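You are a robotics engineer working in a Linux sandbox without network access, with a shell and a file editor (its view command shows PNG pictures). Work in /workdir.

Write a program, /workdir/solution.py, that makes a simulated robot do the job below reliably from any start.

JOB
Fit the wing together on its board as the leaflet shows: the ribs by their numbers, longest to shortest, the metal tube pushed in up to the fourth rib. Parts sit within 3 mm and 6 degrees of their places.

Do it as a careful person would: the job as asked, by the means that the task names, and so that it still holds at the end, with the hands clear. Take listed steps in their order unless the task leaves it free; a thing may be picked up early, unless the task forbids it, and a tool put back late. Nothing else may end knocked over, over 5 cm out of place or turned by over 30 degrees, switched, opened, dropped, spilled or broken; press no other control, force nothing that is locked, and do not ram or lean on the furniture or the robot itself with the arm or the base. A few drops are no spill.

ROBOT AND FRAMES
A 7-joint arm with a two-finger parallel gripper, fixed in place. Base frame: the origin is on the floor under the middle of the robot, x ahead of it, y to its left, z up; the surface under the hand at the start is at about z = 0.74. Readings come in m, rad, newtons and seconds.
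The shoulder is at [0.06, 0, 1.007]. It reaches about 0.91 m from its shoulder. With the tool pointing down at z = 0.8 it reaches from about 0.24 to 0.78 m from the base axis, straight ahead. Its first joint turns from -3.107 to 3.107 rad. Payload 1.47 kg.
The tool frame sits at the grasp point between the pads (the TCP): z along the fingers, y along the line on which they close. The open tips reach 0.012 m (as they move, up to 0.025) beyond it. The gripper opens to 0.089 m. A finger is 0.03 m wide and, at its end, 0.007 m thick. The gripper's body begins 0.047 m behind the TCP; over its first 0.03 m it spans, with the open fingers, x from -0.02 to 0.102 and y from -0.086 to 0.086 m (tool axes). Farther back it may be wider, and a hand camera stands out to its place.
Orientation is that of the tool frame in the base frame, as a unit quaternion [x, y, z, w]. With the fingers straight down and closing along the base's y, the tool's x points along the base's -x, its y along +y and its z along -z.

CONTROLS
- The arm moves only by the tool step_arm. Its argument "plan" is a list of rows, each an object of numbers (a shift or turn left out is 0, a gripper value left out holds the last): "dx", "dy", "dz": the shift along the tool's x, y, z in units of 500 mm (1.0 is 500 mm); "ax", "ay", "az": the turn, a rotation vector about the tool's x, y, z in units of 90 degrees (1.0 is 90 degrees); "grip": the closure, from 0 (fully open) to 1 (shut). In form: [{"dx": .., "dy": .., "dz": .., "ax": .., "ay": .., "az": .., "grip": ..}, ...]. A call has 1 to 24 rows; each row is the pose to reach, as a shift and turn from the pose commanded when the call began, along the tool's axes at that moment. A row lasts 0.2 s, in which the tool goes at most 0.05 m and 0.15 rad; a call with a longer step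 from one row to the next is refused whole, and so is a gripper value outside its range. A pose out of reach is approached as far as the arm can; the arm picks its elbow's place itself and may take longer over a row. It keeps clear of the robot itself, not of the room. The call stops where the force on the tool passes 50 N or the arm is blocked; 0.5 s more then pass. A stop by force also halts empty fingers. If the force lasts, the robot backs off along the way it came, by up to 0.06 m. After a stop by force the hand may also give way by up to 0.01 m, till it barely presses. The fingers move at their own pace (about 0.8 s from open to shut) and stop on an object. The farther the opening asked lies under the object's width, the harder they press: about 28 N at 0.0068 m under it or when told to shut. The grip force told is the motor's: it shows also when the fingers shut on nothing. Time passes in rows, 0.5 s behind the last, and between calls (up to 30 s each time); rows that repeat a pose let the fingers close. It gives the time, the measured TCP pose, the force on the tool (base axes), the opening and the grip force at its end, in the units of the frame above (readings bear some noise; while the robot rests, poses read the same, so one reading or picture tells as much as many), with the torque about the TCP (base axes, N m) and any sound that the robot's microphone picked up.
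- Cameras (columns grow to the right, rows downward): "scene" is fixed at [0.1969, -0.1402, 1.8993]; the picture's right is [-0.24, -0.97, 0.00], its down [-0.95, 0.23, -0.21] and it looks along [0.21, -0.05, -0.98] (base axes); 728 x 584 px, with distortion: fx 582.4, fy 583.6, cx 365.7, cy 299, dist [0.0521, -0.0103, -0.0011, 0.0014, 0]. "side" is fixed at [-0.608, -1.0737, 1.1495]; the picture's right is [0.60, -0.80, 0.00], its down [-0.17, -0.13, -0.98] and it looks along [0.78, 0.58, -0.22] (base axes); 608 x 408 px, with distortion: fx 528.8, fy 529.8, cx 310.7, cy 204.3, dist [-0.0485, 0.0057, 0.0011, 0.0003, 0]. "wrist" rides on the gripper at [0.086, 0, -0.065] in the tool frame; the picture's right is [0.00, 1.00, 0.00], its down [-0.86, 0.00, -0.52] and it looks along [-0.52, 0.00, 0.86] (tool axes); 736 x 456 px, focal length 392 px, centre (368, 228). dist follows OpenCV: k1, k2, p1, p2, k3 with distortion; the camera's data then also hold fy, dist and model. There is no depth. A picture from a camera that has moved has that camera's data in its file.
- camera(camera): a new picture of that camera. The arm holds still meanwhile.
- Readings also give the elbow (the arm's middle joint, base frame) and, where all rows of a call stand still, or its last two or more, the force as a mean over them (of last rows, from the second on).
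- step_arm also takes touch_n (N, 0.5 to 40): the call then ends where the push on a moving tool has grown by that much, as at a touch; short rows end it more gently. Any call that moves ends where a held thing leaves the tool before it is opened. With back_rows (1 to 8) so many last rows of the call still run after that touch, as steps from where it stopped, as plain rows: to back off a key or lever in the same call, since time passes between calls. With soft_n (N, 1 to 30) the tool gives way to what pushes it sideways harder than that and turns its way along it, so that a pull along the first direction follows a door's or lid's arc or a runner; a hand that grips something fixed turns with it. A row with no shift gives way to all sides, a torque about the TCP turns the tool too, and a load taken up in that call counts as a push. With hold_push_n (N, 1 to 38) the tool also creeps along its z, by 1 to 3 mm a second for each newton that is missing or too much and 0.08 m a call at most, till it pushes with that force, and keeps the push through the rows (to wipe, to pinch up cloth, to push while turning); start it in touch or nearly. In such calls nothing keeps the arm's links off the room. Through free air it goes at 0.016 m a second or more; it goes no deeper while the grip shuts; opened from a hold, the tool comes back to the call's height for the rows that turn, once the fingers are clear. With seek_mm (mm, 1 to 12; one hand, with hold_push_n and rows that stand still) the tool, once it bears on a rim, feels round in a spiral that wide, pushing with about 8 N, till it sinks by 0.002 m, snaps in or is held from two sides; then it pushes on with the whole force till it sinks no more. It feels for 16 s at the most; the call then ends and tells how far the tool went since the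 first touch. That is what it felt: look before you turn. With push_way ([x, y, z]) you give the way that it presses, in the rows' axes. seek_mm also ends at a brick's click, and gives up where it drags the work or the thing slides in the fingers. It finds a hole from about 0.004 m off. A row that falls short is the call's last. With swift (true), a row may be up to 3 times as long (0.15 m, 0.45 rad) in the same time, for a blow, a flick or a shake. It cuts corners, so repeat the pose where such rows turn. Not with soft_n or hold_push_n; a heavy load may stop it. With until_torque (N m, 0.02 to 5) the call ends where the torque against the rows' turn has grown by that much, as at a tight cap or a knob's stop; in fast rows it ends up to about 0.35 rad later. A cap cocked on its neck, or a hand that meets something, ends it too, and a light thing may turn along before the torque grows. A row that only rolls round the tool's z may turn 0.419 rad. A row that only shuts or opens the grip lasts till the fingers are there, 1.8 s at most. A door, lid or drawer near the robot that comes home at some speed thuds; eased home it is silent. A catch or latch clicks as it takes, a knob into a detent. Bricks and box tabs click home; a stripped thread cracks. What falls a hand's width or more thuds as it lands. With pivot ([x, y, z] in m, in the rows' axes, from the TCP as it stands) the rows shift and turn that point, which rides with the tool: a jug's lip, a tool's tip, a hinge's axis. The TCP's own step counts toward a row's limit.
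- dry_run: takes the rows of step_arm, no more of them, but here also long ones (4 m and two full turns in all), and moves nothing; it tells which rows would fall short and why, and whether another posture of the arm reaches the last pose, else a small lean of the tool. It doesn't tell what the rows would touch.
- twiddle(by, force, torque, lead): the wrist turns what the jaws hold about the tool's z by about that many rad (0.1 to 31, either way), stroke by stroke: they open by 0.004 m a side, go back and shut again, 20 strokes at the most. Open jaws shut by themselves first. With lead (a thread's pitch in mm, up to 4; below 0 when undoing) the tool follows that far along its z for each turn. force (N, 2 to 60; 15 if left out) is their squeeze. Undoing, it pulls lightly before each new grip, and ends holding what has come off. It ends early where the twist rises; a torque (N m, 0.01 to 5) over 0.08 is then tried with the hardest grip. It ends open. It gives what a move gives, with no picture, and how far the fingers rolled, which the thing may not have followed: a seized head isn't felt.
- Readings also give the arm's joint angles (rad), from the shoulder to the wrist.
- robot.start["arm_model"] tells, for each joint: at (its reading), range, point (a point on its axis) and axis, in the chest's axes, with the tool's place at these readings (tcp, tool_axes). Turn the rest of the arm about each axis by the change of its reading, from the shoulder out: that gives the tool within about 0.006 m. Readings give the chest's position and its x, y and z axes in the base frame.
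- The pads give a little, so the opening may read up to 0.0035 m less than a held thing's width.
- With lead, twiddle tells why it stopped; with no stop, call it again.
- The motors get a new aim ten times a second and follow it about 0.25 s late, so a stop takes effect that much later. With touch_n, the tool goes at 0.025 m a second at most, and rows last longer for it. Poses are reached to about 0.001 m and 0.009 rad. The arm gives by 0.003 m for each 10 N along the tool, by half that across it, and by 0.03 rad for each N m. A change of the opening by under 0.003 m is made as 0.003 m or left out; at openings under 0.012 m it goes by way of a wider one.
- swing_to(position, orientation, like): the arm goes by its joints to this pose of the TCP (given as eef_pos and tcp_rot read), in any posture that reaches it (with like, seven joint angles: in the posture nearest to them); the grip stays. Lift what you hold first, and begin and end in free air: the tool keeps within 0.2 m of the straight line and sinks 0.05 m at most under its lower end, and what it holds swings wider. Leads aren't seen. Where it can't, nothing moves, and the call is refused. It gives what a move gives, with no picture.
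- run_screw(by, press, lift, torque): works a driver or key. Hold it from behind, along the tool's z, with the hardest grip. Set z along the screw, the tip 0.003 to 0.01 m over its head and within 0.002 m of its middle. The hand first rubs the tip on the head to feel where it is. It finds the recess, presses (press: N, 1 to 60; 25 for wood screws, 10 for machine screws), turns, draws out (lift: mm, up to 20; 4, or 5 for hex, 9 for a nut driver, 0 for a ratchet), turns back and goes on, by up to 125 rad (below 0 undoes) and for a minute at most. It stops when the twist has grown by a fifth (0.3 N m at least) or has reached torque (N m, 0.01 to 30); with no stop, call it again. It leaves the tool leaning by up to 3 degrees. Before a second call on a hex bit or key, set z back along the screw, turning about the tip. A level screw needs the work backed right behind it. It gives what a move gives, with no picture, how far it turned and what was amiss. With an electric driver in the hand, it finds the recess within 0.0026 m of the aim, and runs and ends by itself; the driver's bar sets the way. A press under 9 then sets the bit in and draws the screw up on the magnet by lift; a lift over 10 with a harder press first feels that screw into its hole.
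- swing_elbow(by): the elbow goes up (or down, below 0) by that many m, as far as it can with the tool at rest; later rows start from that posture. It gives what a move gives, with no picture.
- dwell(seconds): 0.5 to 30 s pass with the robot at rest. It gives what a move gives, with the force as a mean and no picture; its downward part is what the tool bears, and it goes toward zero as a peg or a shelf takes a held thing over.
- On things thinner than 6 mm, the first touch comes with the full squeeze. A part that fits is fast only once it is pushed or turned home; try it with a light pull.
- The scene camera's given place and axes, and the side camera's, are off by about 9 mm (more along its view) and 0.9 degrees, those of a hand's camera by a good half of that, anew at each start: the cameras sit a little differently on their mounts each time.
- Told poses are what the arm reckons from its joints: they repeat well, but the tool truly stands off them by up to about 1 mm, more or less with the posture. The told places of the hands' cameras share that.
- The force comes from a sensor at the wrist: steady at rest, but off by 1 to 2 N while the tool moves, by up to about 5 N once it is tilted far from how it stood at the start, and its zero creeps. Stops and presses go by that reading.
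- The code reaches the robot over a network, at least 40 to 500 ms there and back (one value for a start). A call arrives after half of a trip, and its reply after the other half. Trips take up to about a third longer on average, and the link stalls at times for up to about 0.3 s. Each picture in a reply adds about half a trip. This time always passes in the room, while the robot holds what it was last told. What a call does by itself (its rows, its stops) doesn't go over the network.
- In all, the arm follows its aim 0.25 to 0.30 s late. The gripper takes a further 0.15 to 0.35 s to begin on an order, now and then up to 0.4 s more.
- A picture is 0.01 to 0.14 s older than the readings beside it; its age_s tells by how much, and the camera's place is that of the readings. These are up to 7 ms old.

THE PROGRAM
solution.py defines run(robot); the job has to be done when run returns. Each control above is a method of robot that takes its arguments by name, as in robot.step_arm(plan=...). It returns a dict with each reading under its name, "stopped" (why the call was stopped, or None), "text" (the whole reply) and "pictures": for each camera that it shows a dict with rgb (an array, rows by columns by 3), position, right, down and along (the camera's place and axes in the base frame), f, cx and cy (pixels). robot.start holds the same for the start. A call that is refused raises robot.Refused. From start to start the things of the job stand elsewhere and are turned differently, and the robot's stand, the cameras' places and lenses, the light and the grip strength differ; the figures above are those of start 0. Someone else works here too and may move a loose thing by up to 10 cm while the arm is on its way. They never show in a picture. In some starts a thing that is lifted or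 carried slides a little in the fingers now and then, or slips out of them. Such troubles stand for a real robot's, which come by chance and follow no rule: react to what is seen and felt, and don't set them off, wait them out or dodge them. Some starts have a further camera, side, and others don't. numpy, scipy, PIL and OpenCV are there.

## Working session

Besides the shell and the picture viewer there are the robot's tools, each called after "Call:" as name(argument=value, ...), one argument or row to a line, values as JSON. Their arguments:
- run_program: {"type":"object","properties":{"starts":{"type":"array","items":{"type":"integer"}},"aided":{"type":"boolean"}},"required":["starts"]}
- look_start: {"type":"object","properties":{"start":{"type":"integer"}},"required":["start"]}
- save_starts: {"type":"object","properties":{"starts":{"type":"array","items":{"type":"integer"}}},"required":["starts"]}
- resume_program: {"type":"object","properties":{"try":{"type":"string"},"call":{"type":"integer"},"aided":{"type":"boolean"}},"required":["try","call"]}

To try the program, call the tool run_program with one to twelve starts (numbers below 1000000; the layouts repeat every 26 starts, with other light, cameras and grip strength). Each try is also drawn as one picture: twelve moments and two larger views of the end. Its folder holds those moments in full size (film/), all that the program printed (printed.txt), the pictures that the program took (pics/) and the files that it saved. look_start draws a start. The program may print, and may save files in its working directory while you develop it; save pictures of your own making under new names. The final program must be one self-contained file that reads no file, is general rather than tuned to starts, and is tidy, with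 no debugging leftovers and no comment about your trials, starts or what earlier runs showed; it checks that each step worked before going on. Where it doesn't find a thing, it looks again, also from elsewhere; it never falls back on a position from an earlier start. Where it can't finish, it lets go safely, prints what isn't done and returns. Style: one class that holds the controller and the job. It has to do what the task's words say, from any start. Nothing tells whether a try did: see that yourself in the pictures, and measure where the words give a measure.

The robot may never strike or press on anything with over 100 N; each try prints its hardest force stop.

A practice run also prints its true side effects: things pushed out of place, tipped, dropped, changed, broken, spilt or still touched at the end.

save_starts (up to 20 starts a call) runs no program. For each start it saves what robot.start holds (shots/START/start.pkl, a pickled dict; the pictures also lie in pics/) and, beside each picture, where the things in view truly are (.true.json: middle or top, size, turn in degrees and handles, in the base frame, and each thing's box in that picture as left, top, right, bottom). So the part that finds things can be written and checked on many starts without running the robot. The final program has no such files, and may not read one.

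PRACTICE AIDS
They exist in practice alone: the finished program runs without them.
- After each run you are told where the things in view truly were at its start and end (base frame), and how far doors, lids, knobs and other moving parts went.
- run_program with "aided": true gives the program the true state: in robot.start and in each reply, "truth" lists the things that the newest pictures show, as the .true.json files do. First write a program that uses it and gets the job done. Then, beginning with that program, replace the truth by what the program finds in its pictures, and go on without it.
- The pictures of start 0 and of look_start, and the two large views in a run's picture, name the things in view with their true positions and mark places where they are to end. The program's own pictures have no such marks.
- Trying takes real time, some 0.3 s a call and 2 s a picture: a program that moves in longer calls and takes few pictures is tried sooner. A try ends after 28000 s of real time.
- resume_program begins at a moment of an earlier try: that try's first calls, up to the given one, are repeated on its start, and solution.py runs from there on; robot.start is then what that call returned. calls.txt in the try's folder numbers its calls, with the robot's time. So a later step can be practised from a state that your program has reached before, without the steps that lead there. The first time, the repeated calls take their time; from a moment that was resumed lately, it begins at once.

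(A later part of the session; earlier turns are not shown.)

```bash
cd /workdir && cat src/c_find.py src/x_dev.py
```

```text
# ---------------------------------------------------------------- finding things

def on_plane(view, pixels, height):
    """Where the rays through pixels meet a level plane."""
    rays = np.c_[(pixels - view.centre) / view.focal, np.ones(len(pixels))] @ view.camera[:3, :3].T
    return view.camera[:3, 3] + rays * ((height - view.camera[2, 3]) / np.minimum(rays[:, 2], -0.05))[:, None]


def match_blocks(view, blocks):
    """The board's rough pose from the pattern of its orange blocks, or None."""
    colours = cv2.blur(view.image, (2, 2))
    red, blue = tint_of(colours)
    orange = (red > 0.4) & (blue < -0.4) & (colours[..., 0] > 0.4 * view.white) & view.free
    _, _, stats, middles = cv2.connectedComponentsWithStats(orange.astype(np.uint8))
    spots = on_plane(view, middles[stats[:, 4] >= 5][1:], BOARD_Z + 4)[:, :2]
    if not 6 <= len(spots) <= 120:
        return None
    spots = spots[:, 0] + 1j * spots[:, 1]
    model = np.array([complex(*block.corners.mean(0)[:2]) for block in blocks])
    best, result = 5.5, None
    for yaw in np.radians(np.arange(0, 360, 1.5)):
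        shifts = (spots[:, None] - model * np.exp(1j * yaw))
        trials = shifts.ravel()
        scores = np.exp(-np.abs(shifts - trials[:, None, None]).min(2) ** 2 / 50).sum(1)
        if scores.max() > best:
            best, middle = scores.max(), trials[scores.argmax()]
            result = pose(middle.real, middle.imag, BOARD_Z, yaw)
    return result


def materials(view):
    """A map of the picture for each material: 1 where it shows, -1 where something else does, 0 where unknown."""
    colours = cv2.GaussianBlur(view.image, (0, 0), 0.7)
    table = is_table(colours) & view.free
    if table.mean() > 0.02:
        weight = cv2.blur(table.astype(np.float32), (81, 81))[..., None]
        light = cv2.blur(colours * table[..., None], (81, 81)) + 0.03 * np.median(colours[table], 0)
        colours = colours * (weight + 0.03) / light * np.exp([TABLE_TINT[0], 0, TABLE_TINT[1]]) * 115
    red, blue = tint_of(colours)
    level, warmth = colours[..., 1] / 200, red - blue
    pale = (red > -0.11) & (blue < -0.14) & (warmth > 0.1) & (level > 0.6)
    grey = (red > -0.1) & (warmth < 0.23) & ~pale
    span = np.ones((int(16 * view.focal / (view.camera[2, 3] - BOARD_Z)) | 1,) * 2, np.uint8)
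    beyond = cv2.morphologyEx((grey & view.free & (view.board == 0)).astype(np.uint8), cv2.MORPH_OPEN, span)
    beyond = cv2.morphologyEx(cv2.dilate(beyond, span), cv2.MORPH_CLOSE, span, iterations=3) > 0
    scarlet = (red > 0.5) & (blue > -0.48 * red) & (level > 0.08)
    wood = ((red > -0.02) & (warmth > 0.2) | pale) & (red < 0.72) & ~scarlet
    wood &= ~(is_paper(colours, 200) & (view.board > 0))
    masks = dict(rib=wood, edge=wood & (red < 0.19) & (level > 0.6) & (warmth < 0.8),
                 spar=wood & ((red > 0.16) | (level < 0.6)), face=wood & (red < 0.26) & (level > 0.5), tip=scarlet,
                 carbon=np.where(view.board, is_kind(colours, 'carbon', 170),
                                 grey & (level < 0.75) | (level < 0.17) & (warmth < 0.4)),
                 tube=grey & (level > 0.35) & (view.board == 0))
    return {kind: np.where(mask & ~beyond, 1, -1).astype(np.float32) * view.clear for kind, mask in masks.items()}


def lay_flat(view, layer, height, cell):
    """A map of the picture as seen from above on a level plane, and the place of the map's middle."""
    middle = on_plane(view, view.centre[None], height)[0]
    half = int(min(1.15 * np.linalg.norm(middle - view.camera[:3, 3]), 500) / cell)
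    grid = np.arange(-half, half + 1) * cell
    points = np.dstack([*np.meshgrid(grid, grid), np.zeros((len(grid),) * 2)]) + middle
    pixels = project(view, apply(view.seen, points)).astype(np.float32)
    return cv2.remap(layer, pixels[..., 0], pixels[..., 1], cv2.INTER_LINEAR), middle


def find_bars(view, layer, length, width, height, least, cell=2.0):
    """Poses of rectangles that are filled with a material and have little of it round them, best first."""
    flat, middle = lay_flat(view, layer, height, cell)
    half = len(flat) // 2
    inner = [int(size / cell) | 1 for size in (length - 4, width - 2)]
    boxes = [inner, (inner[0] + 14, inner[1]), (inner[0], inner[1] + 10), (inner[0], inner[1] + 14)]
    peaks = []
    for angle in np.arange(0, 180, 1.0 if length > 10 * width else 2.0):
        turned = cv2.warpAffine(flat, cv2.getRotationMatrix2D((half, half), angle, 1), flat.shape)
        bar, longer, wide, wider = (cv2.boxFilter(turned, -1, box, normalize=False) for box in boxes)
        fill = bar / np.prod(inner)
        score = fill - 0.15 * (longer - bar) / (14 * inner[1]) - 0.4 * (wider - wide) / (4 * inner[0])
        score[fill < least] = 0
        while score.max() > least + 0.2:
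            row, column = np.unravel_index(score.argmax(), score.shape)
            place = pose(*middle, np.radians(angle)) @ pose((column - half) * cell, (row - half) * cell)
            peaks.append((score[row, column], place))
            score[max(0, row - inner[1] - 4):row + inner[1] + 5] = 0
    found = []
    for _, place in sorted(peaks, key=lambda peak: -peak[0]):
        if not any(overlap(place, length, other, length, width + 12) for other in found):
            found.append(place)
    return found


def overlap(place, length, other, other_length, reach):
    """Whether a bar lies along another one, within a reach to either side."""
    x, y, _ = apply(inverse(other) @ place, np.outer(np.linspace(-0.5, 0.5, 9), (length, 0, 0))).T
    return ((abs(x) < other_length / 2) & (abs(y) < reach)).mean() > 0.3


def bar_size(part):
    """The rectangle that a part fills when seen from above."""
    if part.kind == 'tip':
        return 104, 24
    if part.material == 'face':
        return part.length, 12
    return part.length, 22 if part.width > 20 else min(part.width, 6)


def fit(part, guess, views, spreads, reaches=(8, 4, 2.5, 2)):
    """The pose near a guess at which a part's outline meets the pictures, and how many of its points agree."""
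    values, count = adjust(views, lambda x: [view.seen @ guess @ twist(x) for view in views],
                           lambda view, relation, reach: outline_marks(view, part.shape, part.material, relation, reach),
                           spreads, reaches)
    return guess @ twist(values), count


def cover(view, layer, shape, place):
    """The area of a shape's silhouette that shows a material, less the area that does not."""
    mask = paint(view, shape, view.seen @ place, 3)
    return float((cv2.resize(mask.astype(np.float32), layer.shape[::-1], interpolation=cv2.INTER_AREA) * layer).sum())


def likeness(view, layer, shape, place):
    """1 where a material fills a shape's silhouette and is nowhere round it, 0 where nothing sets it off."""
    mask = paint(view, shape, view.seen @ place)
    ring = cv2.dilate(mask, np.ones((9, 9), np.uint8)) > cv2.dilate(mask, np.ones((5, 5), np.uint8))
    if mask.sum() < 50 or not ring.any():
        return 0.0
    return float(layer[mask > 0].mean() - layer[ring].mean()) / 2


def right_wood(part, view, place):
    """Tells the two spars apart: the main spar is of a yellower wood than the rear one."""
    inside = (cv2.erode(paint(view, part.shape, view.seen @ place), np.ones((3, 3), np.uint8)) > 0) & view.free
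    if part.kind != 'spar' or not inside.any():
        return inside.any()
    red, blue = tint_of(view.image[inside])
    return (-np.median(blue) > 1.45 * np.median(red)) == (part.name == 'main spar')


def between_ends(view, part, place, reach=60):
    """A strip's pose, moved along its length till it lies between the places where its even top face ends."""
    along = np.arange(-part.length / 2 - reach, part.length / 2 + reach + 0.1, 0.25)
    pixels = project(view, apply(view.seen @ place, np.outer(along, (1, 0, 0)) + (0, 0, part.height)))
    colours = cv2.GaussianBlur(read_image(view, pixels[None]), (15, 1), 3)[0] / view.white
    steps = np.linalg.norm(np.gradient(colours, axis=0), axis=1) * read_mask(view.free, pixels)
    rough, first = np.cumsum(np.maximum(steps - 0.008, 0)), np.arange(8 * reach + 1)
    last = first + round(part.length * 4)
    scores = steps[first] + steps[last] - 0.2 * (rough[last - 10] - rough[first + 10])
    return place @ pose(along[scores.argmax()] + part.length / 2)


def slid(view, place, height):
    """A pose moved along the camera's line of sight to another height."""
    eye, result = view.camera[:3, 3], place.copy()
    result[:3, 3] = eye + (place[:3, 3] - eye) * (height - eye[2]) / (place[2, 3] - eye[2])
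    return result


def measure(part, guess, views, surfaces):
    """A part's pose from a wide and a close view; it is tried both ways round and on each surface."""
    options = []
    for surface, turn in product(surfaces, (0,) if part.kind in ('carbon', 'tube') else (0, np.pi)):
        place = raised(slid(views[0], guess, surface + part.height / 2), -part.height / 2) @ pose(yaw=turn)
        if part.kind in ('spar', 'edge'):
            place, _ = fit(part, place, views, [4, 3, 4, 1, 40, 20], (14, 8, 4, 2.5))
            options.append(fit(part, place, views[1:], [2, 1, 1, 40 if part.kind == 'spar' else 1, 5, 5], (3, 2, 2)))
        else:
            place, _ = fit(part, place, views[1:], [4, 4, 0.01, 0.01, 0.01, 40], (14, 14, 8, 4, 2.5, 2))
            mismatch = np.linalg.norm((slid(views[0], guess, surface + part.height / 2) - place)[:2, 3])
            options.append((place, fit(part, place, views, [1, 1, 0.01, 0.01, 0.01, 5], (3, 2))[1] - 5 * mismatch))
    return max(options, key=lambda option: option[1])[0]


def roll_of(place):
    return np.arctan2(place[2, 1], place[2, 2])


def identify(parts, wide, guess, views, surfaces):
    """The posture and pose that best explain a thing which may have fallen over or lie aslant.

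    Also returns the share of its outline that the pictures bear out.
    """
    def trial(posture, start):
        roll = 200 if posture.material in ('face', 'tip') else 5
        place, count = fit(posture, start, views, [4, 3, 4, roll, 40, 20], (14, 14, 8, 4, 2.5, 2))
        return count * (abs(roll_of(place)) < 1.15), posture, place

    options = [trial(posture, raised(slid(wide, guess, surface + posture.height / 2), -posture.height / 2) @ pose(yaw=turn))
               for part in parts for posture in (part, *part.fallen) for surface in surfaces for turn in (0, np.pi)]
    options = sorted(options, key=lambda option: -option[0])[:3]
    options += [trial(posture, place @ pose(step)) for _, posture, place in options for step in (-24, -12, 0, 12, 24)]
    count, posture, place = max(options, key=lambda option: option[0])
    return posture, place, count / max(1, sum(len(outline(view, posture.shape, view.seen @ place)[0]) for view in views))


def crowding(view, part, place):
    """For each spot along a part, the share of the room for the fingers that something else takes up."""
    shares = {}
    for spot in part.spots:
        middle, width, _ = section(part, spot)
        points = apply(place, [(spot + x, middle + side * (width / 2 + y), 0)
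                               for x in range(-16, 17, 4) for y in (4, 7, 10, 14) for side in (-1, 1)])
        colours = read_image(view, project(view, apply(view.seen, points))[None])[0]
        shares[spot] = 1 - (is_table(colours) | is_paper(colours, view.white)).mean()
    return shares


def clings(before, after, place, height):
    """Whether the wood beside a part has come along with it, when the part was lifted between two views."""
    points = apply(place, list(product(range(-140, 141, 2), (-34, -28, -22, -16, -10, 10, 16, 22, 28, 34), [0])))
    signs = []
    for view, lift in ((before, 0), (after, 0), (after, height)):
        pixels = project(view, apply(view.seen, points + (0, 0, lift))).astype(np.float32)[None]
        signs.append(cv2.remap(materials(view)['rib'], pixels[..., 0], pixels[..., 1], cv2.INTER_NEAREST)[0])
    was, stayed, came = np.array(signs)[:, np.all(signs, 0)]
    print('clings', (came != was).sum(), (stayed != was).sum(), len(was))  #DEV
    return 1.3 * (came != was).sum() + 8 < (stayed != was).sum()


def upright(part, place):
    """A fitted pose without its roll, which the fingers take out, and without a pitch that is mere noise."""
    yaw, pitch, _ = Rotation.from_matrix(place[:3, :3]).as_euler('ZYX')
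    middle = pose(*apply(place, (0, 0, part.height / 2)), yaw, pitch if abs(pitch) > 0.015 else 0)
    return middle @ pose(z=-part.height / 2)


def as_gripped(part, posture, place):
    """The posture, with its pose, that the fingers will hold when they close on a part that lies so."""
    if part.kind == 'tip' and place[2, 2] < 0.997:
        held = part if len(part.blocked) % 2 else posture_of(part, 0.0)
        held.pose = place
        return held
    if abs(roll_of(place)) > 0.25:
        roll = posture.roll + roll_of(place)
    elif posture.roll < -2 and place[2, 3] > BOARD_Z + 8:
        roll = -np.pi / 2
    else:
        posture.pose = upright(posture, place)
        return posture
    held = posture_of(part, roll)
    held.pose = place @ posture.offset @ inverse(held.offset)
    return held


def fit_rack(views, guess):
    """The rack's pose, and for each view a map of the wood that shows beyond its floor."""
    floor = SimpleNamespace(material='rib', shape=prism(box_outline(100, 4), 0, -106, 106))
    rack, _ = fit(floor, raised(guess, TABLE_Z - guess[2, 3]), views, [4, 4, 0.01, 0.01, 0.01, 30], (12, 6, 3, 2))
    return rack, [materials(view)['rib'] * (paint(view, floor.shape, view.seen @ rack) == 0) for view in views]


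def read_rack(views, layers, rack, ribs):
    """The ribs that stand in the rack, each with its pose; they are told apart by their lengths."""
    scores, places = np.zeros((2, 8, len(ribs))), {}
    for way, slot_number, number in np.ndindex(scores.shape):
        guess = rack @ pose(26 * slot_number - 91, 0, RACK_Z - TABLE_Z, (way - 0.5) * np.pi)
        place, _ = fit(ribs[number], guess, views, [2, 1, 0.01, 0.01, 0.01, 8], (6, 2.5))
        places[way, slot_number, number] = place
        scores[way, slot_number, number] = sum(cover(view, layer, ribs[number].shape, place)
                                               for view, layer in zip(views, layers))
    scores[scores.max(2).sum(1).argmax()] += 40
    found = []
    for slot_number in range(8):
        way, number = np.unravel_index(scores[:, slot_number].argmax(), (2, len(ribs)))
        if scores[way, slot_number, number] > 150:
            found.append((ribs[number], places[way, slot_number, number]))
    return found


def find_stray(views, layers, rack, rib, others):
    """The pose of a rib that stands anywhere in the rack among the others, or None."""
    layers = [layer * ~np.any([cv2.dilate(paint(view, other.shape, view.seen @ other.pose), np.ones((5, 5), np.uint8))
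                               for other in others] + [0 * layer], 0) for view, layer in zip(views, layers)]
    steps = np.array(list(product(np.arange(-108, 109, 1.5), range(-54, 55, 3), [0]))) @ rack[:3, :3].T
    options = []
    for yaw in np.radians(np.arange(80, 101, 2.5)):
        place = rack @ pose(z=RACK_Z - TABLE_Z, yaw=yaw)
        points = apply(place, rib.shape.samples[::4, 0] * [0.98, 0, 0.9] + [0, 0, 1]) + steps[:, None]
        scores = 0
        for view, layer in zip(views, layers):
            pixels = project(view, apply(view.seen, points)).astype(np.float32)
            scores += cv2.remap(layer, pixels[..., 0], pixels[..., 1], cv2.INTER_LINEAR).mean(1)
        options.append((scores.max(), shifted(place, steps[scores.argmax()])))
    score, place = max(options, key=lambda option: option[0])
    print('stray', round(float(score), 2))  #DEV
    return fit(rib, place, views, [3, 2, 1, 0.01, 10, 20], (6, 3, 2))[0] if score > 0.12 else None


import pickle, time, traceback, zlib, base64
np.set_printoptions(suppress=True, linewidth=220, precision=2)


def show(m):
    return f"{m[:3, 3].round(1)} ypr{np.degrees(Rotation.from_matrix(m[:3, :3]).as_euler('ZYX')).round(1)}"


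class Enough(Exception):
    pass


class Dev(WingBuilder):
    shots = 0
    troubles = 0
    log = None
    drops = {}

    def out(self, *a):
        if self.log is None:
            self.log = open('log.txt', 'w')
        print(*a, file=self.log, flush=True)

    def note(self, *a):
        self.out(f"[{self.reply['time_s']:.0f}]", *a)

    def trouble(self, part, trouble):
        self.note('TROUBLE', part.name, trouble)
        self.troubles += 1
        if self.troubles >= LIMIT:
            self.robot.camera(camera='scene')
            raise Enough('dev limit')

    def trace(self, target, options):
        r = self.reply
        e = untwist(inverse(target) @ self.measured())
        t = r['text'].split('\n')
        extra = [l for l in t if not any(l.startswith(k) for k in ('time_s', 'eef_pos', 'tcp_rot', 'ft_force', 'moment', 'opening', 'grasp_force', 'joint angles', 'elbow', 'chest', 'joints allow', 'mean force'))]
        self.out(f"   ~{r['time_s']:.1f} at {target[:3, 3].round(1)} h{np.degrees(heading_of(target)):.0f} e{e.round(1)} F{r['ft_force']} M{r['moment']} o{r['opening'] * 1000:.1f} g{r['grasp_force']} {options or ''} {' | '.join(extra)[:260]}")

    def keep(self, picture):
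        self.shots += 1
        v = make_view(picture, self.measured()[:3, 3], 0, 1)
        self.out(f"   #pic {self.shots} e{untwist(inverse(self.aim) @ v.tool).round(1)} j{self.reply['joint angles']}")
        pickle.dump(dict(picture=picture, position=self.measured()[:3, 3], aim=self.aim, opening=self.opening(), mount=self.mount, board=self.board, gains=self.gains, held=self.held,
                         parts=[(p.name, p.pose, p.fitted) for p in self.parts], time=self.reply['time_s'], rest_z=self.rest_z, rack=self.rack), open(f'p{self.shots}.pkl', 'wb'))

    def carry(self, part, place):
        if part.name in self.drops:
            share = self.drops.pop(part.name)
            tool = place @ inverse(self.held)
            poses = self.route(tool, BOARD_Z + (24 if part.kind in ('spar', 'edge') else 35) + tool[2, 3] - place[2, 3], (), 30)
            n = max(1, int(len(poses) * share) - 2)
            self.follow(poses[:n])
            self.follow(poses[n:n + 3] or [self.aim], part.width + 14)
            self.set_opening(0)
            self.note('DROPPED', part.name, share)
            raise RuntimeError('dropped on purpose')
        super().carry(part, place)


LIMIT = 5
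STATE = None
DROPS = None
EXPERIMENT = None


def run(robot):
    try:
        d = Dev(robot)
        if STATE:
            s = pickle.loads(base64.b64decode(STATE))
            d.mount, d.board, d.bench, d.gains, d.rest_z = s['mount'], s['board'], s['board'], s['gains'], s.get('rest_z', REST_Z)
            d.rack = s.get('rack')
            todo = []
            for p, (_, at, fitted) in zip(d.parts, s['parts']):
                p.fitted = fitted
                if not fitted:
                    todo.append(p)
                    p.pose = at if len(todo) > 1 else None
            todo[0].last_seen = d.aim[:2, 3]
            install = d.install
            done = [p.name for p in d.parts if p.fitted]
            def some(part):
                if part.name in done:
                    return done.remove(part.name)
                if part.name not in [p.name for p in todo[:s["count"]]]:
                    raise Enough('enough')
                install(part)
            d.install = some
        if DROPS:
            rng = np.random.default_rng(zlib.crc32(repr(robot.start['eef_pos']).encode()))
            d.drops = {name: round(float(rng.uniform(0.05, 0.95)), 2) for name in DROPS(rng)}
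            print('drops', d.drops)
        EXPERIMENT(d) if EXPERIMENT else d.work()
    except Enough as e:
        print(e)
    except Exception:
        traceback.print_exc()
```

```bash
cd /workdir && sed -n 1,340p src/d_robot.py
```

```text
# ---------------------------------------------------------------- the job

def require(condition, trouble):
    if not condition:
        raise RuntimeError(trouble)


class WingBuilder:
    """Moves the arm, looks through the hand's camera and fits the parts."""

    def __init__(self, robot):
        self.robot = robot
        self.reply = robot.start
        self.aim = self.measured()
        self.parts = make_parts()
        self.blocks = jig_blocks(self.parts)
        self.jig = joined(self.blocks)
        self.lines = plan_lines()
        self.sheet = prism([(-210, -117.5), (210, -117.5), (210, 117.5), (-210, 117.5)], 2, -0.01, 0, 5)
        self.slab = moved(prism(box_outline(235, 20), 0, -210, 210, 50), pose(z=-20))
        self.gains = None           # white balance
        self.mount = np.eye(4)      # the camera's true pose, seen from its told pose
        self.board = None           # the board's latest pose
        self.bench = None           # the board's first pose, round which things are laid out
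        self.rack = None            # the pose of the ribs' rack
        self.rest_z = REST_Z        # height of the strips' rest, as the arm reckons it
        self.held = None            # pose of the part in the fingers, in the tool's frame

    # ------------------------------------------------------------ the arm

    def measured(self):
        matrix = np.eye(4)
        matrix[:3, :3] = Rotation.from_quat(self.reply['tcp_rot']).as_matrix()
        matrix[:3, 3] = np.array(self.reply['eef_pos']) * 1000
        return matrix

    def opening(self):
        return self.reply['opening'] * 1000

    def follow(self, poses, opening=None, **options):
        """Runs through the poses, one a row; returns whether the last was reached."""
        for first in range(0, len(poses), 24):
            batch = poses[first:first + 24]
            rows = []
            for target in batch:
                step = untwist(inverse(self.aim) @ target) / ([500] * 3 + [500 * np.pi] * 3)
                rows.append(dict(zip(('dx', 'dy', 'dz', 'ax', 'ay', 'az'), map(float, step))))
                if opening is not None:
                    rows[-1]['grip'] = float(np.clip(1 - opening / FULL_OPENING, 0, 1))
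            self.reply = self.robot.step_arm(plan=rows, **options)
            self.trace(batch[-1], options)  #DEV
            here = self.measured()
            if 'lies on the row' in self.reply['text']:
                self.aim = nearest_on_path([self.aim] + batch, here[:3, 3])
                return False
            if self.reply['stopped'] or 'out of reach' in self.reply['text']:
                self.aim = here
                return False
            self.aim = batch[-1]
        return True

    def move(self, *targets, opening=None, stride=45.0, **options):
        return self.follow(trail(self.aim, targets, stride), opening, **options)

    def set_opening(self, opening):
        self.follow([self.aim], opening)

    def swing(self, target):
        """Goes by the joints into the elbow-up posture, which also makes the commanded pose known exactly."""
        bearing = bearing_of(target[:3, 3])
        like = [bearing, -0.2, 0, 2.0, 0, 1.3, wrap(bearing - heading_of(target))]
        try:
            self.reply = self.robot.swing_to(position=list(target[:3, 3] / 1000), like=list(map(float, like)),
                                             orientation=list(Rotation.from_matrix(target[:3, :3]).as_quat()))
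        except self.robot.Refused as error:
            self.note('swing refused', error)  #DEV
            return False
        self.trace(target, 'swing')  #DEV
        self.aim = self.measured() if self.reply['stopped'] else target
        return not self.reply['stopped']

    def unwind(self):
        """Takes up the elbow-up posture in the free air before the shoulder."""
        self.swing(pose(*SHOULDER[:2], 1030, bearing_of(self.aim[:3, 3])) @ hand((340, 0, 0), 0))

    def hazard(self, tool, load=()):
        """A cost for a pose that strains the arm or brings hand or load near the leaflet or the arm's foot."""
        points = apply(tool, np.vstack([HAND, *load]))
        depth = 130 - np.linalg.norm(points[:, :2] - SHOULDER[:2], axis=1).min()
        if self.bench is not None:
            u, v, z = apply(inverse(self.bench), points).T
            depth = max(depth, np.min([270 - abs(u), v - 220 - 0.25 * z, 260 - z], 0).max())
        return 3 * strain(tool) + max(0.0, depth) / 3

    def easiest(self, options):
        """Of pairs of a cost and a pose, the pose for which cost and hazard are least."""
        return min(options, key=lambda option: option[0] + self.hazard(option[1]))[1]

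    def upright_hand(self, place, height):
        """The tool at a height over a pose, closing across it, whichever way round is easier."""
        return self.easiest([(0.1 * abs(wrap(heading_of(place) + turn - heading_of(self.aim))),
                              place @ hand((0, 0, height), turn)) for turn in (0, np.pi)])

    def route(self, target, height, load=(), stride=45):
        """Poses up to a height and across to above the target, drawn back from the leaflet where need be."""
        start, end = (raised(tool, max(0.0, height - tool[2, 3])) for tool in (self.aim, target))
        back = np.zeros(3) if self.bench is None else -self.bench[:3, 1]
        options = []
        for first, second in product((0, 70, 140), repeat=2):
            poses = trail(self.aim, [start, shifted(start, first * back), shifted(end, second * back), end], stride)
            options.append(((first + second) / 70 + stride / 45 * sum(self.hazard(tool, load) for tool in poses), poses))
        return min(options, key=lambda option: option[0])[1]

    def travel(self, target, opening=None):
        """Brings the empty hand to a pose; returns whether it got there."""
        if self.aim[2, 3] < 830:
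            self.move(raised(self.aim, 835 - self.aim[2, 3]))
        for _ in range(2):
            poses = self.route(target, CRUISE_Z)
            if not self.follow(poses, opening):
                self.move(raised(self.aim, 40))
            if np.linalg.norm(self.aim[:3, 3] - poses[-1][:3, 3]) < 150:
                self.swing(poses[-1])
                return self.aim is target or self.move(target)
            self.unwind()
        return False

    # ------------------------------------------------------------ the camera

    def view_of(self, picture):
        if self.gains is None:
            self.gains = white_balance(picture['rgb'])
        gains = np.ones(3, np.float32) if self.gains is None else self.gains
        view = make_view(picture, self.measured()[:3, 3], self.opening(), gains)
        view.camera = view.camera @ self.mount
        view.seen = inverse(view.camera)
        view.free = view.board = view.clear = unhidden(view, self.mount)
        if self.board is not None:
            view.board = paint(view, self.sheet, view.seen @ self.board)
            slab, margin = paint(view, self.slab, view.seen @ self.board), np.ones((5, 5), np.uint8)
            view.clear = view.free & (cv2.dilate(slab, margin) <= cv2.erode(view.board, margin))
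        return view

    def photo(self):
        self.reply = self.robot.dwell(seconds=0.5)
        picture = self.robot.camera(camera='wrist')['pictures']['wrist']
        self.keep(picture)  #DEV
        return self.view_of(picture)

    def look(self, tool, opening=FULL_OPENING):
        self.travel(tool, opening)
        return self.photo()

    def look_down(self, point, distance):
        """A view of a point from above."""
        return self.look(self.easiest([
            (2 * abs(lean - CAMERA_TILT) + abs(turn), viewpoint(point, distance, bearing_of(point) + turn, lean))
            for lean in (0.2, 0.35, CAMERA_TILT, 0.7, 0.9) for turn in (0, 0.4, -0.4)]))

    def look_across(self, part, place, farther=0):
        """A view of a part's whole length, from the side."""
        middle, distance = apply(place, (0, 0, part.height / 2)), 150 + part.length / 4 + farther
        return self.look(self.easiest([
            (cost + 0.2 * abs(wrap(heading - heading_of(self.aim))), viewpoint(middle, distance, heading, lean))
            for heading in heading_of(place) + np.array([0.5, -0.5]) * np.pi
            for cost, lean in ((0, -0.1), (0.3, 0.05), (0.8, 0.2), (1.5, 1.05))]))

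    # ------------------------------------------------------------ the board

    def board_marks(self, view, relation, reach):
        marks = line_marks(view, self.lines, relation, reach), outline_marks(view, self.jig, 'block', relation, reach)
        return [np.vstack(pair) for pair in zip(*marks)]

    def spot_board(self):
        """The board's rough pose and a view of it; looks round the table if it is not in sight."""
        if self.bench is None:
            view = self.photo()
            self.unwind()
        else:
            view = self.look_down(self.bench[:3, 3], 400)
        for bearing in (None, 0.35, -0.3, 0.9, -0.9, 0.0, 1.5, -1.5):
            if bearing is not None:
                point = apply(pose(*SHOULDER[:2], BOARD_Z, bearing), (400, 0, 0))
                view = self.look(viewpoint(point, 420, bearing, 0.3))
            rough = match_blocks(view, self.blocks)
            if rough is not None:
                view = self.look(viewpoint(rough[:3, 3], 330, heading_of(rough) + np.pi / 2, 0.3))
                rough = match_blocks(view, self.blocks)
            if rough is not None:
                return rough, view
        raise RuntimeError('the board is nowhere to be seen')

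    def find_board(self):
        """Finds the board; the first time, more views of it also tell how the camera sits on the hand."""
        first = self.bench is None
        rough, view = self.spot_board()
        views = [view]
        stations = ((-90, 190, 1, 0), (90, 170, 1, 0.1), (-110, 170, 0, 0), (110, 170, 0, 0), (120, 190, 2, 0), (-100, 170, 2, 0))
        for u, distance, turn, lean in stations if first else stations[:2]:
            tool = viewpoint(apply(rough, (u, 0, 0)), distance, heading_of(rough) + turn * np.pi / 2, lean)
            require(self.travel(tool, FULL_OPENING), 'the hand does not get round the board')
            views.append(self.photo())

        def board_at(values):
            return rough @ twist([*values[6:9], 0, 0, values[9]])

        spreads = [10, 10, 10, 15, 15, 15] if first else [0.01] * 6
        values, count = adjust(views, lambda x: [inverse(view.camera @ twist(x[:6])) @ board_at(x) for view in views],
                               self.board_marks, spreads + [10, 10, 0.3, 20], (30, 20, 12, 6, 3, 2))
        self.note('calibrated', values.round(2), count)  #DEV
        require(count > (2500 if first else 300), 'the views of the board do not agree')
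        self.mount, self.board = self.mount @ twist(values[:6]), board_at(values)
        self.bench = self.board if first else self.bench

    def board_in(self, view):
        """The board's pose as this view shows it, free of the arm's own errors; the board slides easily."""
        values, count = adjust([view], lambda x: [view.seen @ self.board @ twist(x)], self.board_marks,
                               [1, 1, 0.2, 0.5, 0.5, 2], (6, 3, 2))
        board = self.board @ twist(values)
        count += len(outline_marks(view, self.sheet, 'sheet', view.seen @ board, 2)[0])
        self.note('board', values.round(2), count)  #DEV
        if count < 25:
            self.board = None
            raise RuntimeError('the board is not where it was')
        if count > 200:
            self.board = self.board @ twist(values * [1, 1, 0, 0, 0, 1])
        return board

    # ------------------------------------------------------------ finding the parts

    def locate(self, part):
        """Looks over the table until the part is found; returns the posture in which it lies."""
        side = -1 if part.kind in ('rib', 'tip') else 1
        points = [apply(self.bench, (side * u, v, -20)) for u, v in LOOKOUTS]
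        if part.last_seen is None:
            ways = [self.survey_rack, self.search] if part.kind == 'rib' else [self.survey]
        else:
            points.insert(0, np.r_[part.last_seen, TABLE_Z])
            ways = [self.search, self.survey_rack] if part.kind == 'rib' else [self.search]
        for point in points:
            wide = self.look_down(point, 430)
            for way in ways:
                found = way(part, wide)
                if found:
                    return found
        raise RuntimeError('it is nowhere to be seen')

    def surfaces(self, place):
        """The heights at which a part may lie at this place."""
        u, v, _ = apply(inverse(self.board), place[:3, 3])
        return [BOARD_Z] if abs(u) < 210 and abs(v) < 118 else [self.rest_z, self.rest_z + TABLE_Z - REST_Z]

    def guess(self, postures, wide):
        """Rough poses of the things in a wide view that may be a part in one of these postures, the likeliest first."""
        layers, bars, guesses = materials(wide), [], []
        for material, length, width in sorted({(posture.material, *bar_size(posture)) for posture in postures}):
            kinds = {'rib': ('rib', 'spar', 'edge'), 'face': ('edge',)}.get(material, (material,))
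            taken = [(self.board @ other.place, other.length, 14) for other in self.parts
                     if other.fitted and other.kind in kinds] + [(bar, length, 14) for bar in bars]
            if material == 'rib' and length < 200 and self.rack is not None:
                taken.append((self.rack, 230, 60))
            bars += [bar for bar in find_bars(wide, layers[material], length, width, 756, 0.35)[:8]
                     if not any(overlap(bar, length, *other) for other in taken)]
        for bar in bars:
            scores = []
            for posture in postures:
                place, _ = fit(posture, raised(bar, -3 - posture.height / 2), [wide], [6, 4, 3, 0.1, 15, 20])
                score = likeness(wide, layers[posture.material], posture.shape, place)
                scores.append(score + (score > 0.4 and right_wood(posture, wide, place)))
            if max(scores) > 0.4 and np.linalg.norm((bar[:3, 3] - SHOULDER)[:2]) < 880:
                guesses.append((max(scores), bar))
        self.note('guesses', [(round(float(score), 2), bar[:2, 3].round()) for score, bar in guesses])  #DEV
        return [bar for _, bar in sorted(guesses, key=lambda guess: -guess[0])]

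    def survey(self, part, wide):
        """Looks closely at each thing that may be the part, lying as it was laid out; returns it, or None."""
        for bar in self.guess([part], wide):
            if part.kind == 'tip':
                close, surfaces = self.look_down(bar[:3, 3], 220), self.surfaces(bar)[-1:]
            else:
                close, surfaces = self.look_across(part, raised(bar, -7)), self.surfaces(bar)
            place = measure(part, bar, [wide, close], surfaces)
            score = likeness(close, materials(close)['rib' if part.kind == 'edge' else part.kind], part.shape, place)
            self.note('measured', part.name, 0, show(place), round(score, 2), right_wood(part, close, place))  #DEV
            if score > {'edge': 0.72, 'carbon': 0.4}.get(part.kind, 0.5) and right_wood(part, close, place):
                part.pose = upright(part, place)
                if part.kind == 'edge' and abs(place[2, 3] - REST_Z) < 5 and part.pose[2, 0] == 0:
                    self.rest_z = place[2, 3]
                return part
        return None

    def search(self, part, wide):
        """As survey, for a part that may lie anyhow; returns the posture in which it is found, or None."""
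        alike = [other for other in self.parts if not other.fitted and other.pose is None
                 and (other.kind == part.kind or {other.kind, part.kind} == {'spar', 'edge'})]
        bars, home = self.guess([part, *part.fallen], wide), raised(self.board @ part.place, part.height / 2)
        if np.linalg.norm(on_plane(wide, wide.centre[None], TABLE_Z)[0, :2] - home[:2, 3]) < 30:
            bars.append(home)
        for bar in bars:
            close, surfaces = self.look_across(part, raised(bar, -7)), self.surfaces(bar)
            above = self.look_down(bar[:3, 3], 250)
            found, place, share = identify(alike, wide, bar, [above, close], surfaces + [surfaces[0] + 14])
            self.note('identified', found.name, round(np.degrees(found.roll)), show(place), round(share, 2))  #DEV
            if found.name == part.name and share > (0.25 if part.kind == 'tube' else 0.4) and place[2, 3] > TABLE_Z - 5:
                found = as_gripped(part, found, between_ends(close, found, place) if part.kind == 'carbon' else place)
                found.crowding = crowding(above, found, found.pose)
                return found
        return None

    def survey_rack(self, part, wide):
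        """Finds the rack in a wide view and reads which rib stands where; returns the posture of this one, or None."""
        ribs = [rib for rib in self.parts if rib.kind == 'rib']
        for rack in find_bars(wide, materials(wide)['rib'], 212, 100, RACK_Z, 0.6)[:1]:
            rack = aligned(rack, pose(yaw=bearing_of(rack[:3, 3]) - np.pi / 2))
            views = [self.look(self.easiest([
                (2 * abs(lean - CAMERA_TILT), viewpoint(apply(rack, (x, -40, 0)), 260, heading_of(rack) + np.pi / 2, lean))
                for lean in (0.35, CAMERA_TILT, 0.7)])) for x in (-30, 30)]
            rack, layers = fit_rack(views, rack)
            if self.rack is None:
                for rib, place in read_rack(views, layers, rack, ribs):
                    self.note('in rack', rib.name, show(place))  #DEV
                    rib.pose, self.rack = place, aligned(rack, place @ pose(yaw=-np.pi / 2))
                return part if part.pose is not None else None
            rack, others = aligned(rack, self.rack), [rib for rib in ribs if rib.pose is not None]
            for rib in others:
                rib.pose = rack @ inverse(self.rack) @ rib.pose
            self.rack, place = rack, find_stray(views, layers, rack, part, others)
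            if place is not None:
                gap = min([abs(apply(inverse(place), rib.pose[:3, 3])[1]) for rib in others] + [26])
                shift = apply(inverse(rack), place[:3, 3])[1]
                self.note('stray', show(place), round(gap, 1), round(shift, 1))  #DEV
                found = part if gap > 17 and abs(shift) < 25 and len(part.blocked) < 2 else posture_of(part, 0.0)
                found.pose = upright(found, place)
                found.crowding = {} if found is part else crowding(views[0], found, found.pose)
                return found
        return None

    # ------------------------------------------------------------ taking a part
```

```bash
cd /workdir && sed -n 341,700p src/d_robot.py
```

```text
    def goal(self, part, spot):
        """Where a part is to go; a strip that is laid crosswise gets the end with the fingers toward the robot."""
        return self.board @ part.place @ pose(yaw=np.pi * (part.crosswise and spot < 0))

    def plan_grip(self, part):
        """The tool's pose in the part's frame, its pose for taking it, and the width that it closes on."""
        on_table = part.pose[2, 3] < RACK_Z - 1.5 and part.kind != 'rib'
        rolls = (0, 0.05, 0.1) + ((0.2, 0.3) if on_table or part.kind == 'tube' else ())
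        if part.width > 20:
            rolls = (0,)
        leans = (0, 0.17, 0.35, 0.5, 0.65) if part.kind == 'rib' else (0, 0.17, -0.15, 0.35, -0.3)
        ways = (0, np.pi) if part.kind in ('carbon', 'tube') else (0,)
        work = joined([self.sheet, self.jig] + [moved(other.body, other.place) for other in self.parts if other.fitted])
        work = apply(self.board, work.samples[:, 0])
        work = work[(abs(apply(inverse(part.pose), work)) < [part.length / 2 + 25, part.width / 2 + 20, 60]).all(1)]
        options = []
        for spot, turn, lean in product(part.spots, (0, np.pi), leans):
            middle, width, tips = section(part, spot)
            corner = 15 * abs(np.sin(lean))
            tips = max(tips, corner - 3) if part.kind == 'tube' else tips + corner - (corner > 5) * (tips > 3) * 2
            grip = hand((spot, middle, tips), turn, lean) @ pose(z=-fingertip(width))
            cost = part.spots[spot] + 4 * abs(lean) + (lean < 0) + self.hazard(self.goal(part, spot) @ grip)
            cost += 1.5 * (part.kind == 'rib' and turn > 0) + 0.5 * (40 < abs(spot) < 86 and not on_table)
            for way, roll, sign in product(ways, rolls, (1, -1)):
                place = part.pose @ pose(yaw=way)
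                tool = place @ pose(z=max(tips, 0) + 3 * roll) @ pose(roll=sign * roll) @ pose(z=-max(tips, 0)) @ grip
                room = 15 * part.crowding.get(-spot if way else spot, 0) + intrusion(tool, width, work)
                room += sum(3 + 2 * (tool[:3, 2] @ other[:3, 2] > 0.97) for other in part.blocked
                            if np.linalg.norm((tool - other)[:2, 3]) < 16)
                options.append((cost + 12 * roll + room + self.hazard(tool), grip, tool, place, width))
        cost, grip, tool, part.pose, width = min(options, key=lambda option: option[0])
        self.note('grip', round(cost, 2), show(grip), show(tool), round(width, 1))  #DEV
        return grip, inverse(part.pose) @ tool, width

    def holding(self, width=None):
        """Whether the fingers hold something, or something of this width."""
        return (self.reply['grasp_force'] > 10 and self.opening() > 2.5
                and (width is None or -3 < self.opening() - width < 1.5))

    def pick(self, part):
        """Checks the part's pose from just above it, grips it and lifts it."""
        grip, reach, width = self.plan_grip(part)
        point = apply(part.pose, (0 if part.kind == 'rib' else grip[0, 3], 0, part.height))
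        view = self.look(aimed(part.pose @ reach, point, 160), width + (5.5 if part.blocked else 9))
        ends = 3 if part.kind in ('rib', 'tip') else 0.01
        place, count = fit(part, part.pose, [view], [ends, 3, ends / 2, 0.01, 0.01, 20])
        self.note('hover', untwist(inverse(part.pose) @ place).round(1), count)  #DEV
        part.pose = None
        require(count >= 15, 'it is no longer where it was seen')
        tool = place @ reach
        if self.move(place @ pose(z=28) @ reach):
            self.move(tool, stride=4, touch_n=5)
        short = self.measured()[2, 3] - tool[2, 3]
        if short < 3:
            self.set_opening(0)
        if short >= 3 or not self.holding(None if part.roll else width):
            part.blocked.append(tool)
            raise RuntimeError('the fingers did not get round it')
        slip = untwist(reach @ inverse(self.measured()) @ place)
        self.held = inverse(grip) @ twist(slip * [1, 0, 1, 0, 1, 0])
        self.lift(part, place, view)

    def lift(self, part, place, view):
        """Lifts the held part; a strip whose rest comes along is set down again and peeled off, one end first."""
        start = self.aim
        self.move(raised(start, 30), stride=8)
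        for side in (1, -1, None):
            require(self.holding(), 'it slipped out of the fingers')
            if part.length < 300 or not clings(view, self.photo(), place, 30):
                return
            require(side, 'it is wedged in its rest')
            self.move(start, stride=4, touch_n=4)
            pivot = place @ pose(inverse(self.held)[0, 3] + 70 * side)
            self.move(*[pivot @ pose(pitch=side * angle) @ inverse(pivot) @ start for angle in np.linspace(0.01, 0.08, 8)])
            self.move(raised(self.aim, 10), raised(start, 30), stride=3)

    def stand_up(self, fallen, part):
        """Points the hand upward and lets a fallen part tip over onto the lower pad; returns the posture then held."""
        if abs(inverse(self.held)[0, 3] - part.balance) > 12 or abs(np.sin(fallen.roll)) < 0.99 or not self.holding(fallen.width):
            return fallen
        side, bearing = np.sign(fallen.roll), bearing_of(self.board[:3, 3])
        start = pose(*SHOULDER[:2], 880, bearing) @ pose(280, yaw=side * np.pi / 2)
        self.carry(fallen, start)

        def tilt(degrees):
            return self.follow([start @ pose(z=272, roll=-side * angle) @ pose(z=-272) @ inverse(self.held)
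                                for angle in np.radians(degrees)])

        require(tilt(np.arange(6, 97, 6)), 'it could not be stood up')
        balance = 90 + np.degrees(np.arctan2(fallen.height, fallen.width))
        for peak in (balance + 3, balance + 6):
            self.set_opening(np.hypot(fallen.width, fallen.height) + 3)
            tilt(96 + (peak - 96) * np.array([0.3, 0.6, 0.85, 1, 1, 1, 0.7, 0.3, 0]))
            self.set_opening(0)
            self.photo()  #DEV
            self.note('tipped', round(peak), round(self.opening(), 1))  #DEV
            if not self.holding(fallen.width):
                break
        tilt(np.arange(90, -1, -6))
        if not self.holding(part.width):
            return fallen
        self.held = self.held @ pose(z=fallen.height)
        return part

    # ------------------------------------------------------------ fitting a part

    def carry(self, part, place):
        """Brings the part that is held to a pose, gently and close over the work."""
        tool = place @ inverse(self.held)
        load = [apply(self.held, np.outer(np.linspace(-0.5, 0.5, 7), (part.length, 0, 0)))]
        height = BOARD_Z + (24 if part.kind in ('spar', 'edge') else 35) + tool[2, 3] - place[2, 3]
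        poses = self.route(tool, height, load, 30)
        arrived = self.follow(poses + path(poses[-1], tool, 20))
        require(self.holding(), 'it slipped out of the fingers')
        require(arrived, 'the hand did not get to the board')

    def sight(self, part):
        """Measures the board and the held part in one picture; returns the tool's pose that fits the part."""
        view = self.photo()
        require(self.holding(), 'it slipped out of the fingers')
        board = self.board_in(view)
        ends = 2 if part.kind in ('rib', 'tip') else 0.01
        place, count = fit(part, view.tool @ self.held, [view], [ends, 0.5, 0.01, 0.01, 0.01, 3])
        self.note('in hand', untwist(inverse(view.tool @ self.held) @ place).round(2), count)  #DEV
        if count > 25:
            self.held = inverse(view.tool) @ place
        return board @ part.place @ inverse(self.held)

    def lower(self, tool):
        """Goes down from above a pose until something is touched; returns by how much the hand stays above it."""
        self.move(raised(self.aim, max(0.0, tool[2, 3] + 17 - self.aim[2, 3])), raised(tool, 17), stride=10)
        self.move(raised(tool, -3), stride=1.5, touch_n=5)
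        self.note('lowered', untwist(inverse(tool) @ self.measured()).round(1))  #DEV
        return self.measured()[2, 3] - tool[2, 3]

    def seat(self, part, feel):
        """Sets the held part into its place; with feel, tries along its length where it stays high."""
        self.carry(part, raised(self.board @ part.place, 24))
        along = (self.board @ part.place)[:3, 0]
        tool = shifted(self.sight(part), 0.4 * (part.kind == 'tip') * self.board[:3, 0])
        enough = {'spar': 1.6, 'edge': 2.8, 'rib': 6.2, 'carbon': 6, 'tip': 12.5}[part.kind]
        heights = {}
        for shift in (0, 0.7, -0.7, 0.01, 1.4, -1.4, 2.6, -2.6):
            heights[shift] = self.lower(shifted(tool, shift * along))
            require(self.holding(), 'it slipped out of the fingers')
            if heights[shift] < enough or not feel:
                break
        else:
            self.lower(shifted(tool, min(heights, key=lambda shift: heights[shift] + 0.3 * abs(shift)) * along))
        self.let_go()

    def turn_over(self, fallen):
        """Lays a fallen strip across the spars, its held end rolled so far that it tips onto its underside."""
        spot = inverse(self.held)[0, 3]
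        level = self.goal(fallen, spot)
        place = level @ resting(fallen.body, -TIPPING * np.sign(fallen.roll) * (abs(spot) > 100))
        self.carry(fallen, raised(level, 32))
        require(self.move(raised(place, 26) @ inverse(self.held)), 'the hand did not get to the board')
        self.photo()  #DEV
        self.move(place @ inverse(self.held), stride=2, touch_n=2)
        self.set_opening(self.opening() + 9)
        self.held = None
        self.move(self.aim @ pose(z=-25), stride=4)

    def let_go(self):
        self.set_opening(np.clip(self.opening() + 8, 12, FULL_OPENING))
        self.held = None
        self.move(raised(self.aim, 45), stride=12)

    def press(self, part, point):
        """Pushes the part down with the shut fingers; returns by how much its top then stands too high."""
        tool = self.upright_hand(self.board @ part.place @ pose(*point), fingertip(0))
        self.follow(self.route(raised(tool, 30), tool[2, 3] + 30), 0)
        self.set_opening(0)
        self.move(raised(tool, 15))
        self.move(raised(tool, -3), stride=1.5, touch_n=8)
        height = self.measured()[2, 3] - tool[2, 3]
        self.note('pressed', round(height, 1))  #DEV
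        self.move(raised(tool, 45), stride=12)
        return height

    def slide_back(self, part):
        """Slides the carbon spar to its place, as it creeps along its notches; returns whether it is there."""
        for _ in range(5):
            view = self.look_down(apply(self.board @ part.place, (-125, 0, 0)), 200)
            home = self.board_in(view) @ part.place
            shift = apply(inverse(home), between_ends(view, part, home, 14)[:3, 3])[0]
            self.note('crept', round(shift, 1))  #DEV
            if abs(shift) < 1.4:
                return True
            step = np.clip(shift, -6, 6)
            tool = self.upright_hand(home @ pose(step / 2), fingertip(part.width) + part.tips + 1)
            require(self.travel(raised(tool, 25), part.width + 9), 'the hand did not get to it')
            if self.move(tool, stride=4, touch_n=5):
                self.set_opening(0)
                self.move(shifted(tool, -step * home[:3, 0]), stride=0.7, touch_n=4)
            self.let_go()
        return abs(shift) < 2.5

    def thread(self, part):
        """Feeds the held tube through the ribs' holes as far as the fingers can go, slowly where it meets a rib."""
        def tool_at(back):
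            return self.board @ part.place @ pose(-back, side, up + 0.4) @ inverse(self.held)

        last = 68 + apply(inverse(self.held), [(0, 0, 0), (0, 0, 25)])[:, 0].max()
        legs = [(face + step, stride) for face in (132, 88, 44) for step, stride in ((4, 2.5), (-5, 0.5))]
        legs = [leg for leg in legs if leg[0] > last] + [(last, 0.7)]
        self.carry(part, self.board @ part.place @ pose(-140, 0, 15))
        for side, up in ((0, 0), (0, 1.4), (0, -1.4), (1.2, 0.7), (-1.2, 0.7), (1.2, -0.7), (-1.2, -0.7), (0, 2.8), (0, -2.8)):
            self.move(tool_at(140), stride=6)
            all(self.move(tool_at(back), stride=stride, touch_n=2) for back, stride in legs)
            self.note('poked', side, up, apply(inverse(self.board @ part.place), (self.measured() @ self.held)[:3, 3]).round(1))  #DEV
            require(self.holding(), 'it slipped out of the fingers')
            if np.linalg.norm((self.measured() - tool_at(last))[:3, 3]) < 4:
                return self.let_go()
            self.move(tool_at(140), stride=5)
        raise RuntimeError('it does not go through the holes')

    def push_home(self, part, force):
        """Pushes the tube in with the shut fingers; returns whether it comes to a stop where it should."""
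        self.board_in(self.look_down((self.board @ part.place)[:3, 3], 240))
        end = self.board @ part.place @ pose(-part.length / 2 - 15, 0, -3)
        tool, along = self.upright_hand(end, fingertip(0)), end[:3, 0]
        self.travel(raised(shifted(tool, -72 * along), 30), 0)
        self.set_opening(0)
        self.move(shifted(tool, -72 * along), stride=4, touch_n=4)
        if self.move(shifted(tool, -4 * along), stride=2.5, touch_n=force):
            self.move(shifted(tool, 4 * along), stride=0.4, touch_n=force)
        short = (tool[:3, 3] - self.measured()[:3, 3]) @ along
        self.note('pushed', round(short, 1))  #DEV
        self.move(shifted(self.aim, -6 * along))
        self.move(raised(self.aim, 50), stride=12)
        return abs(short) < 2.2

    def shows_home(self, part, farther):
        """Whether a picture shows the part in its place."""
        home = self.board @ part.place
        if part.length > 300:
            view = self.look_across(part, home, farther)
        elif part.kind == 'rib':
            point = apply(home, (0, -70 - farther, 10))
            view = self.look(self.easiest([(0.5 * turn, viewpoint(point, 170 + farther, heading_of(home) + turn, 0.1))
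                                           for turn in (0, np.pi)]))
        else:
            view = self.look_down(home[:3, 3], 200 + farther)
        home = self.board_in(view) @ part.place
        guesses = [home, home @ pose(yaw=np.pi)] if part.kind == 'spar' else [home]
        spreads = [3, 3, 1, 0.01, 0.01, 20] if part.kind == 'tip' else [0.05, 0.3, 3, 0.01, 20, 3]
        place, count = max((fit(part, guess, [view], spreads) for guess in guesses), key=lambda option: option[1])
        if part.kind == 'carbon':
            place = between_ends(view, part, home)
        error = np.linalg.norm(apply(place, part.body.corners) - apply(home, part.body.corners), axis=1).max()
        self.note('inspected', part.name, untwist(inverse(home) @ place).round(1), count, round(error, 1))  #DEV
        return count > 40 and error < 2.3

    def inspect(self, part):
        """Whether the part is in its place; a picture that says no gets a second opinion."""
        return any(self.shows_home(part, farther) for farther in (0, 40))

    def install(self, part):
        """One attempt at a part, from finding it to checking it in its place."""
        found = self.locate(part) if part.pose is None else part
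        part.last_seen = found.pose[:2, 3]
        self.pick(found)
        part.last_seen = (self.board @ part.place)[:2, 3]
        if part.kind == 'tube':
            self.thread(part)
            require(any(self.push_home(part, force) for force in (2, 3, 5)), 'it did not go home')
            return
        if found.crosswise:
            self.turn_over(found)
            raise RuntimeError('it had fallen over and is laid down again')
        held = self.stand_up(found, part) if found.roll else found
        self.seat(held, feel=found is part)
        require(not held.roll and held.place is part.place, 'it had fallen over and is laid down again')
        points = {'tip': [(8, -3)], 'carbon': [(-88, 0), (88, 0)]}.get(part.kind, [])
        heights = [self.press(part, (*point, part.height)) for point in points]
        require(all(abs(height) < 2.3 for height in heights), 'it stands too high')
        require((part.kind != 'carbon' or self.slide_back(part)) and self.inspect(part), 'it does not sit in its place')

    # ------------------------------------------------------------ the whole job

    def free_hand(self):
        """Lets go after a trouble; a part that is still held is first set down."""
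        if self.held is not None and self.holding():
            self.move(raised(self.aim, TABLE_Z + 20 - self.aim[2, 3]), stride=3, touch_n=4)
        self.let_go()

    def persist(self, step, part):
        """Does a step with a part, again after each trouble; returns what the step returns."""
        for _ in range(ATTEMPTS):
            self.note('=====', part.name)  #DEV
            try:
                if self.board is None:
                    self.find_board()
                return step(part)
            except (RuntimeError, self.robot.Refused) as trouble:
                print(f'{part.name}: {trouble}')
                self.trouble(part, trouble)  #DEV
                if self.held is not None or part.last_seen is None:
                    part.last_seen = self.aim[:2, 3]
                self.free_hand()
        raise RuntimeError(f'the {part.name} could not be fitted')

    def complete(self, part):
        part.fitted = False
        self.persist(self.install, part)
        part.fitted = True

    def review(self):
        """Looks again at the parts that later ones can jolt out of place, and fits those anew that have moved."""
        checks = {'edge': self.inspect, 'tip': self.inspect, 'carbon': self.slide_back}
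        for part in self.parts:
            if part.fitted and part.kind in checks and not self.persist(checks[part.kind], part):
                print(f'{part.name}: it has left its place')
                part.last_seen = (self.board @ part.place)[:2, 3]
                if part.kind == 'edge':
                    part.spots = {44 * bay: abs(bay) / 4 for bay in range(-2, 3)}
                self.complete(part)

    def work(self):
        try:
            for part in self.parts:
                self.complete(part)
                if part.name in ('rib 8', 'tube'):
                    self.review()
        except (RuntimeError, self.robot.Refused) as trouble:
            print(f'Stopped: {trouble}.')
        self.move(raised(self.aim, max(0.0, 950 - self.aim[2, 3])), opening=FULL_OPENING)
        missing = [part.name for part in self.parts if not part.fitted]
        print('Not done: ' + ', '.join(missing) if missing else 'The wing is assembled.')
```

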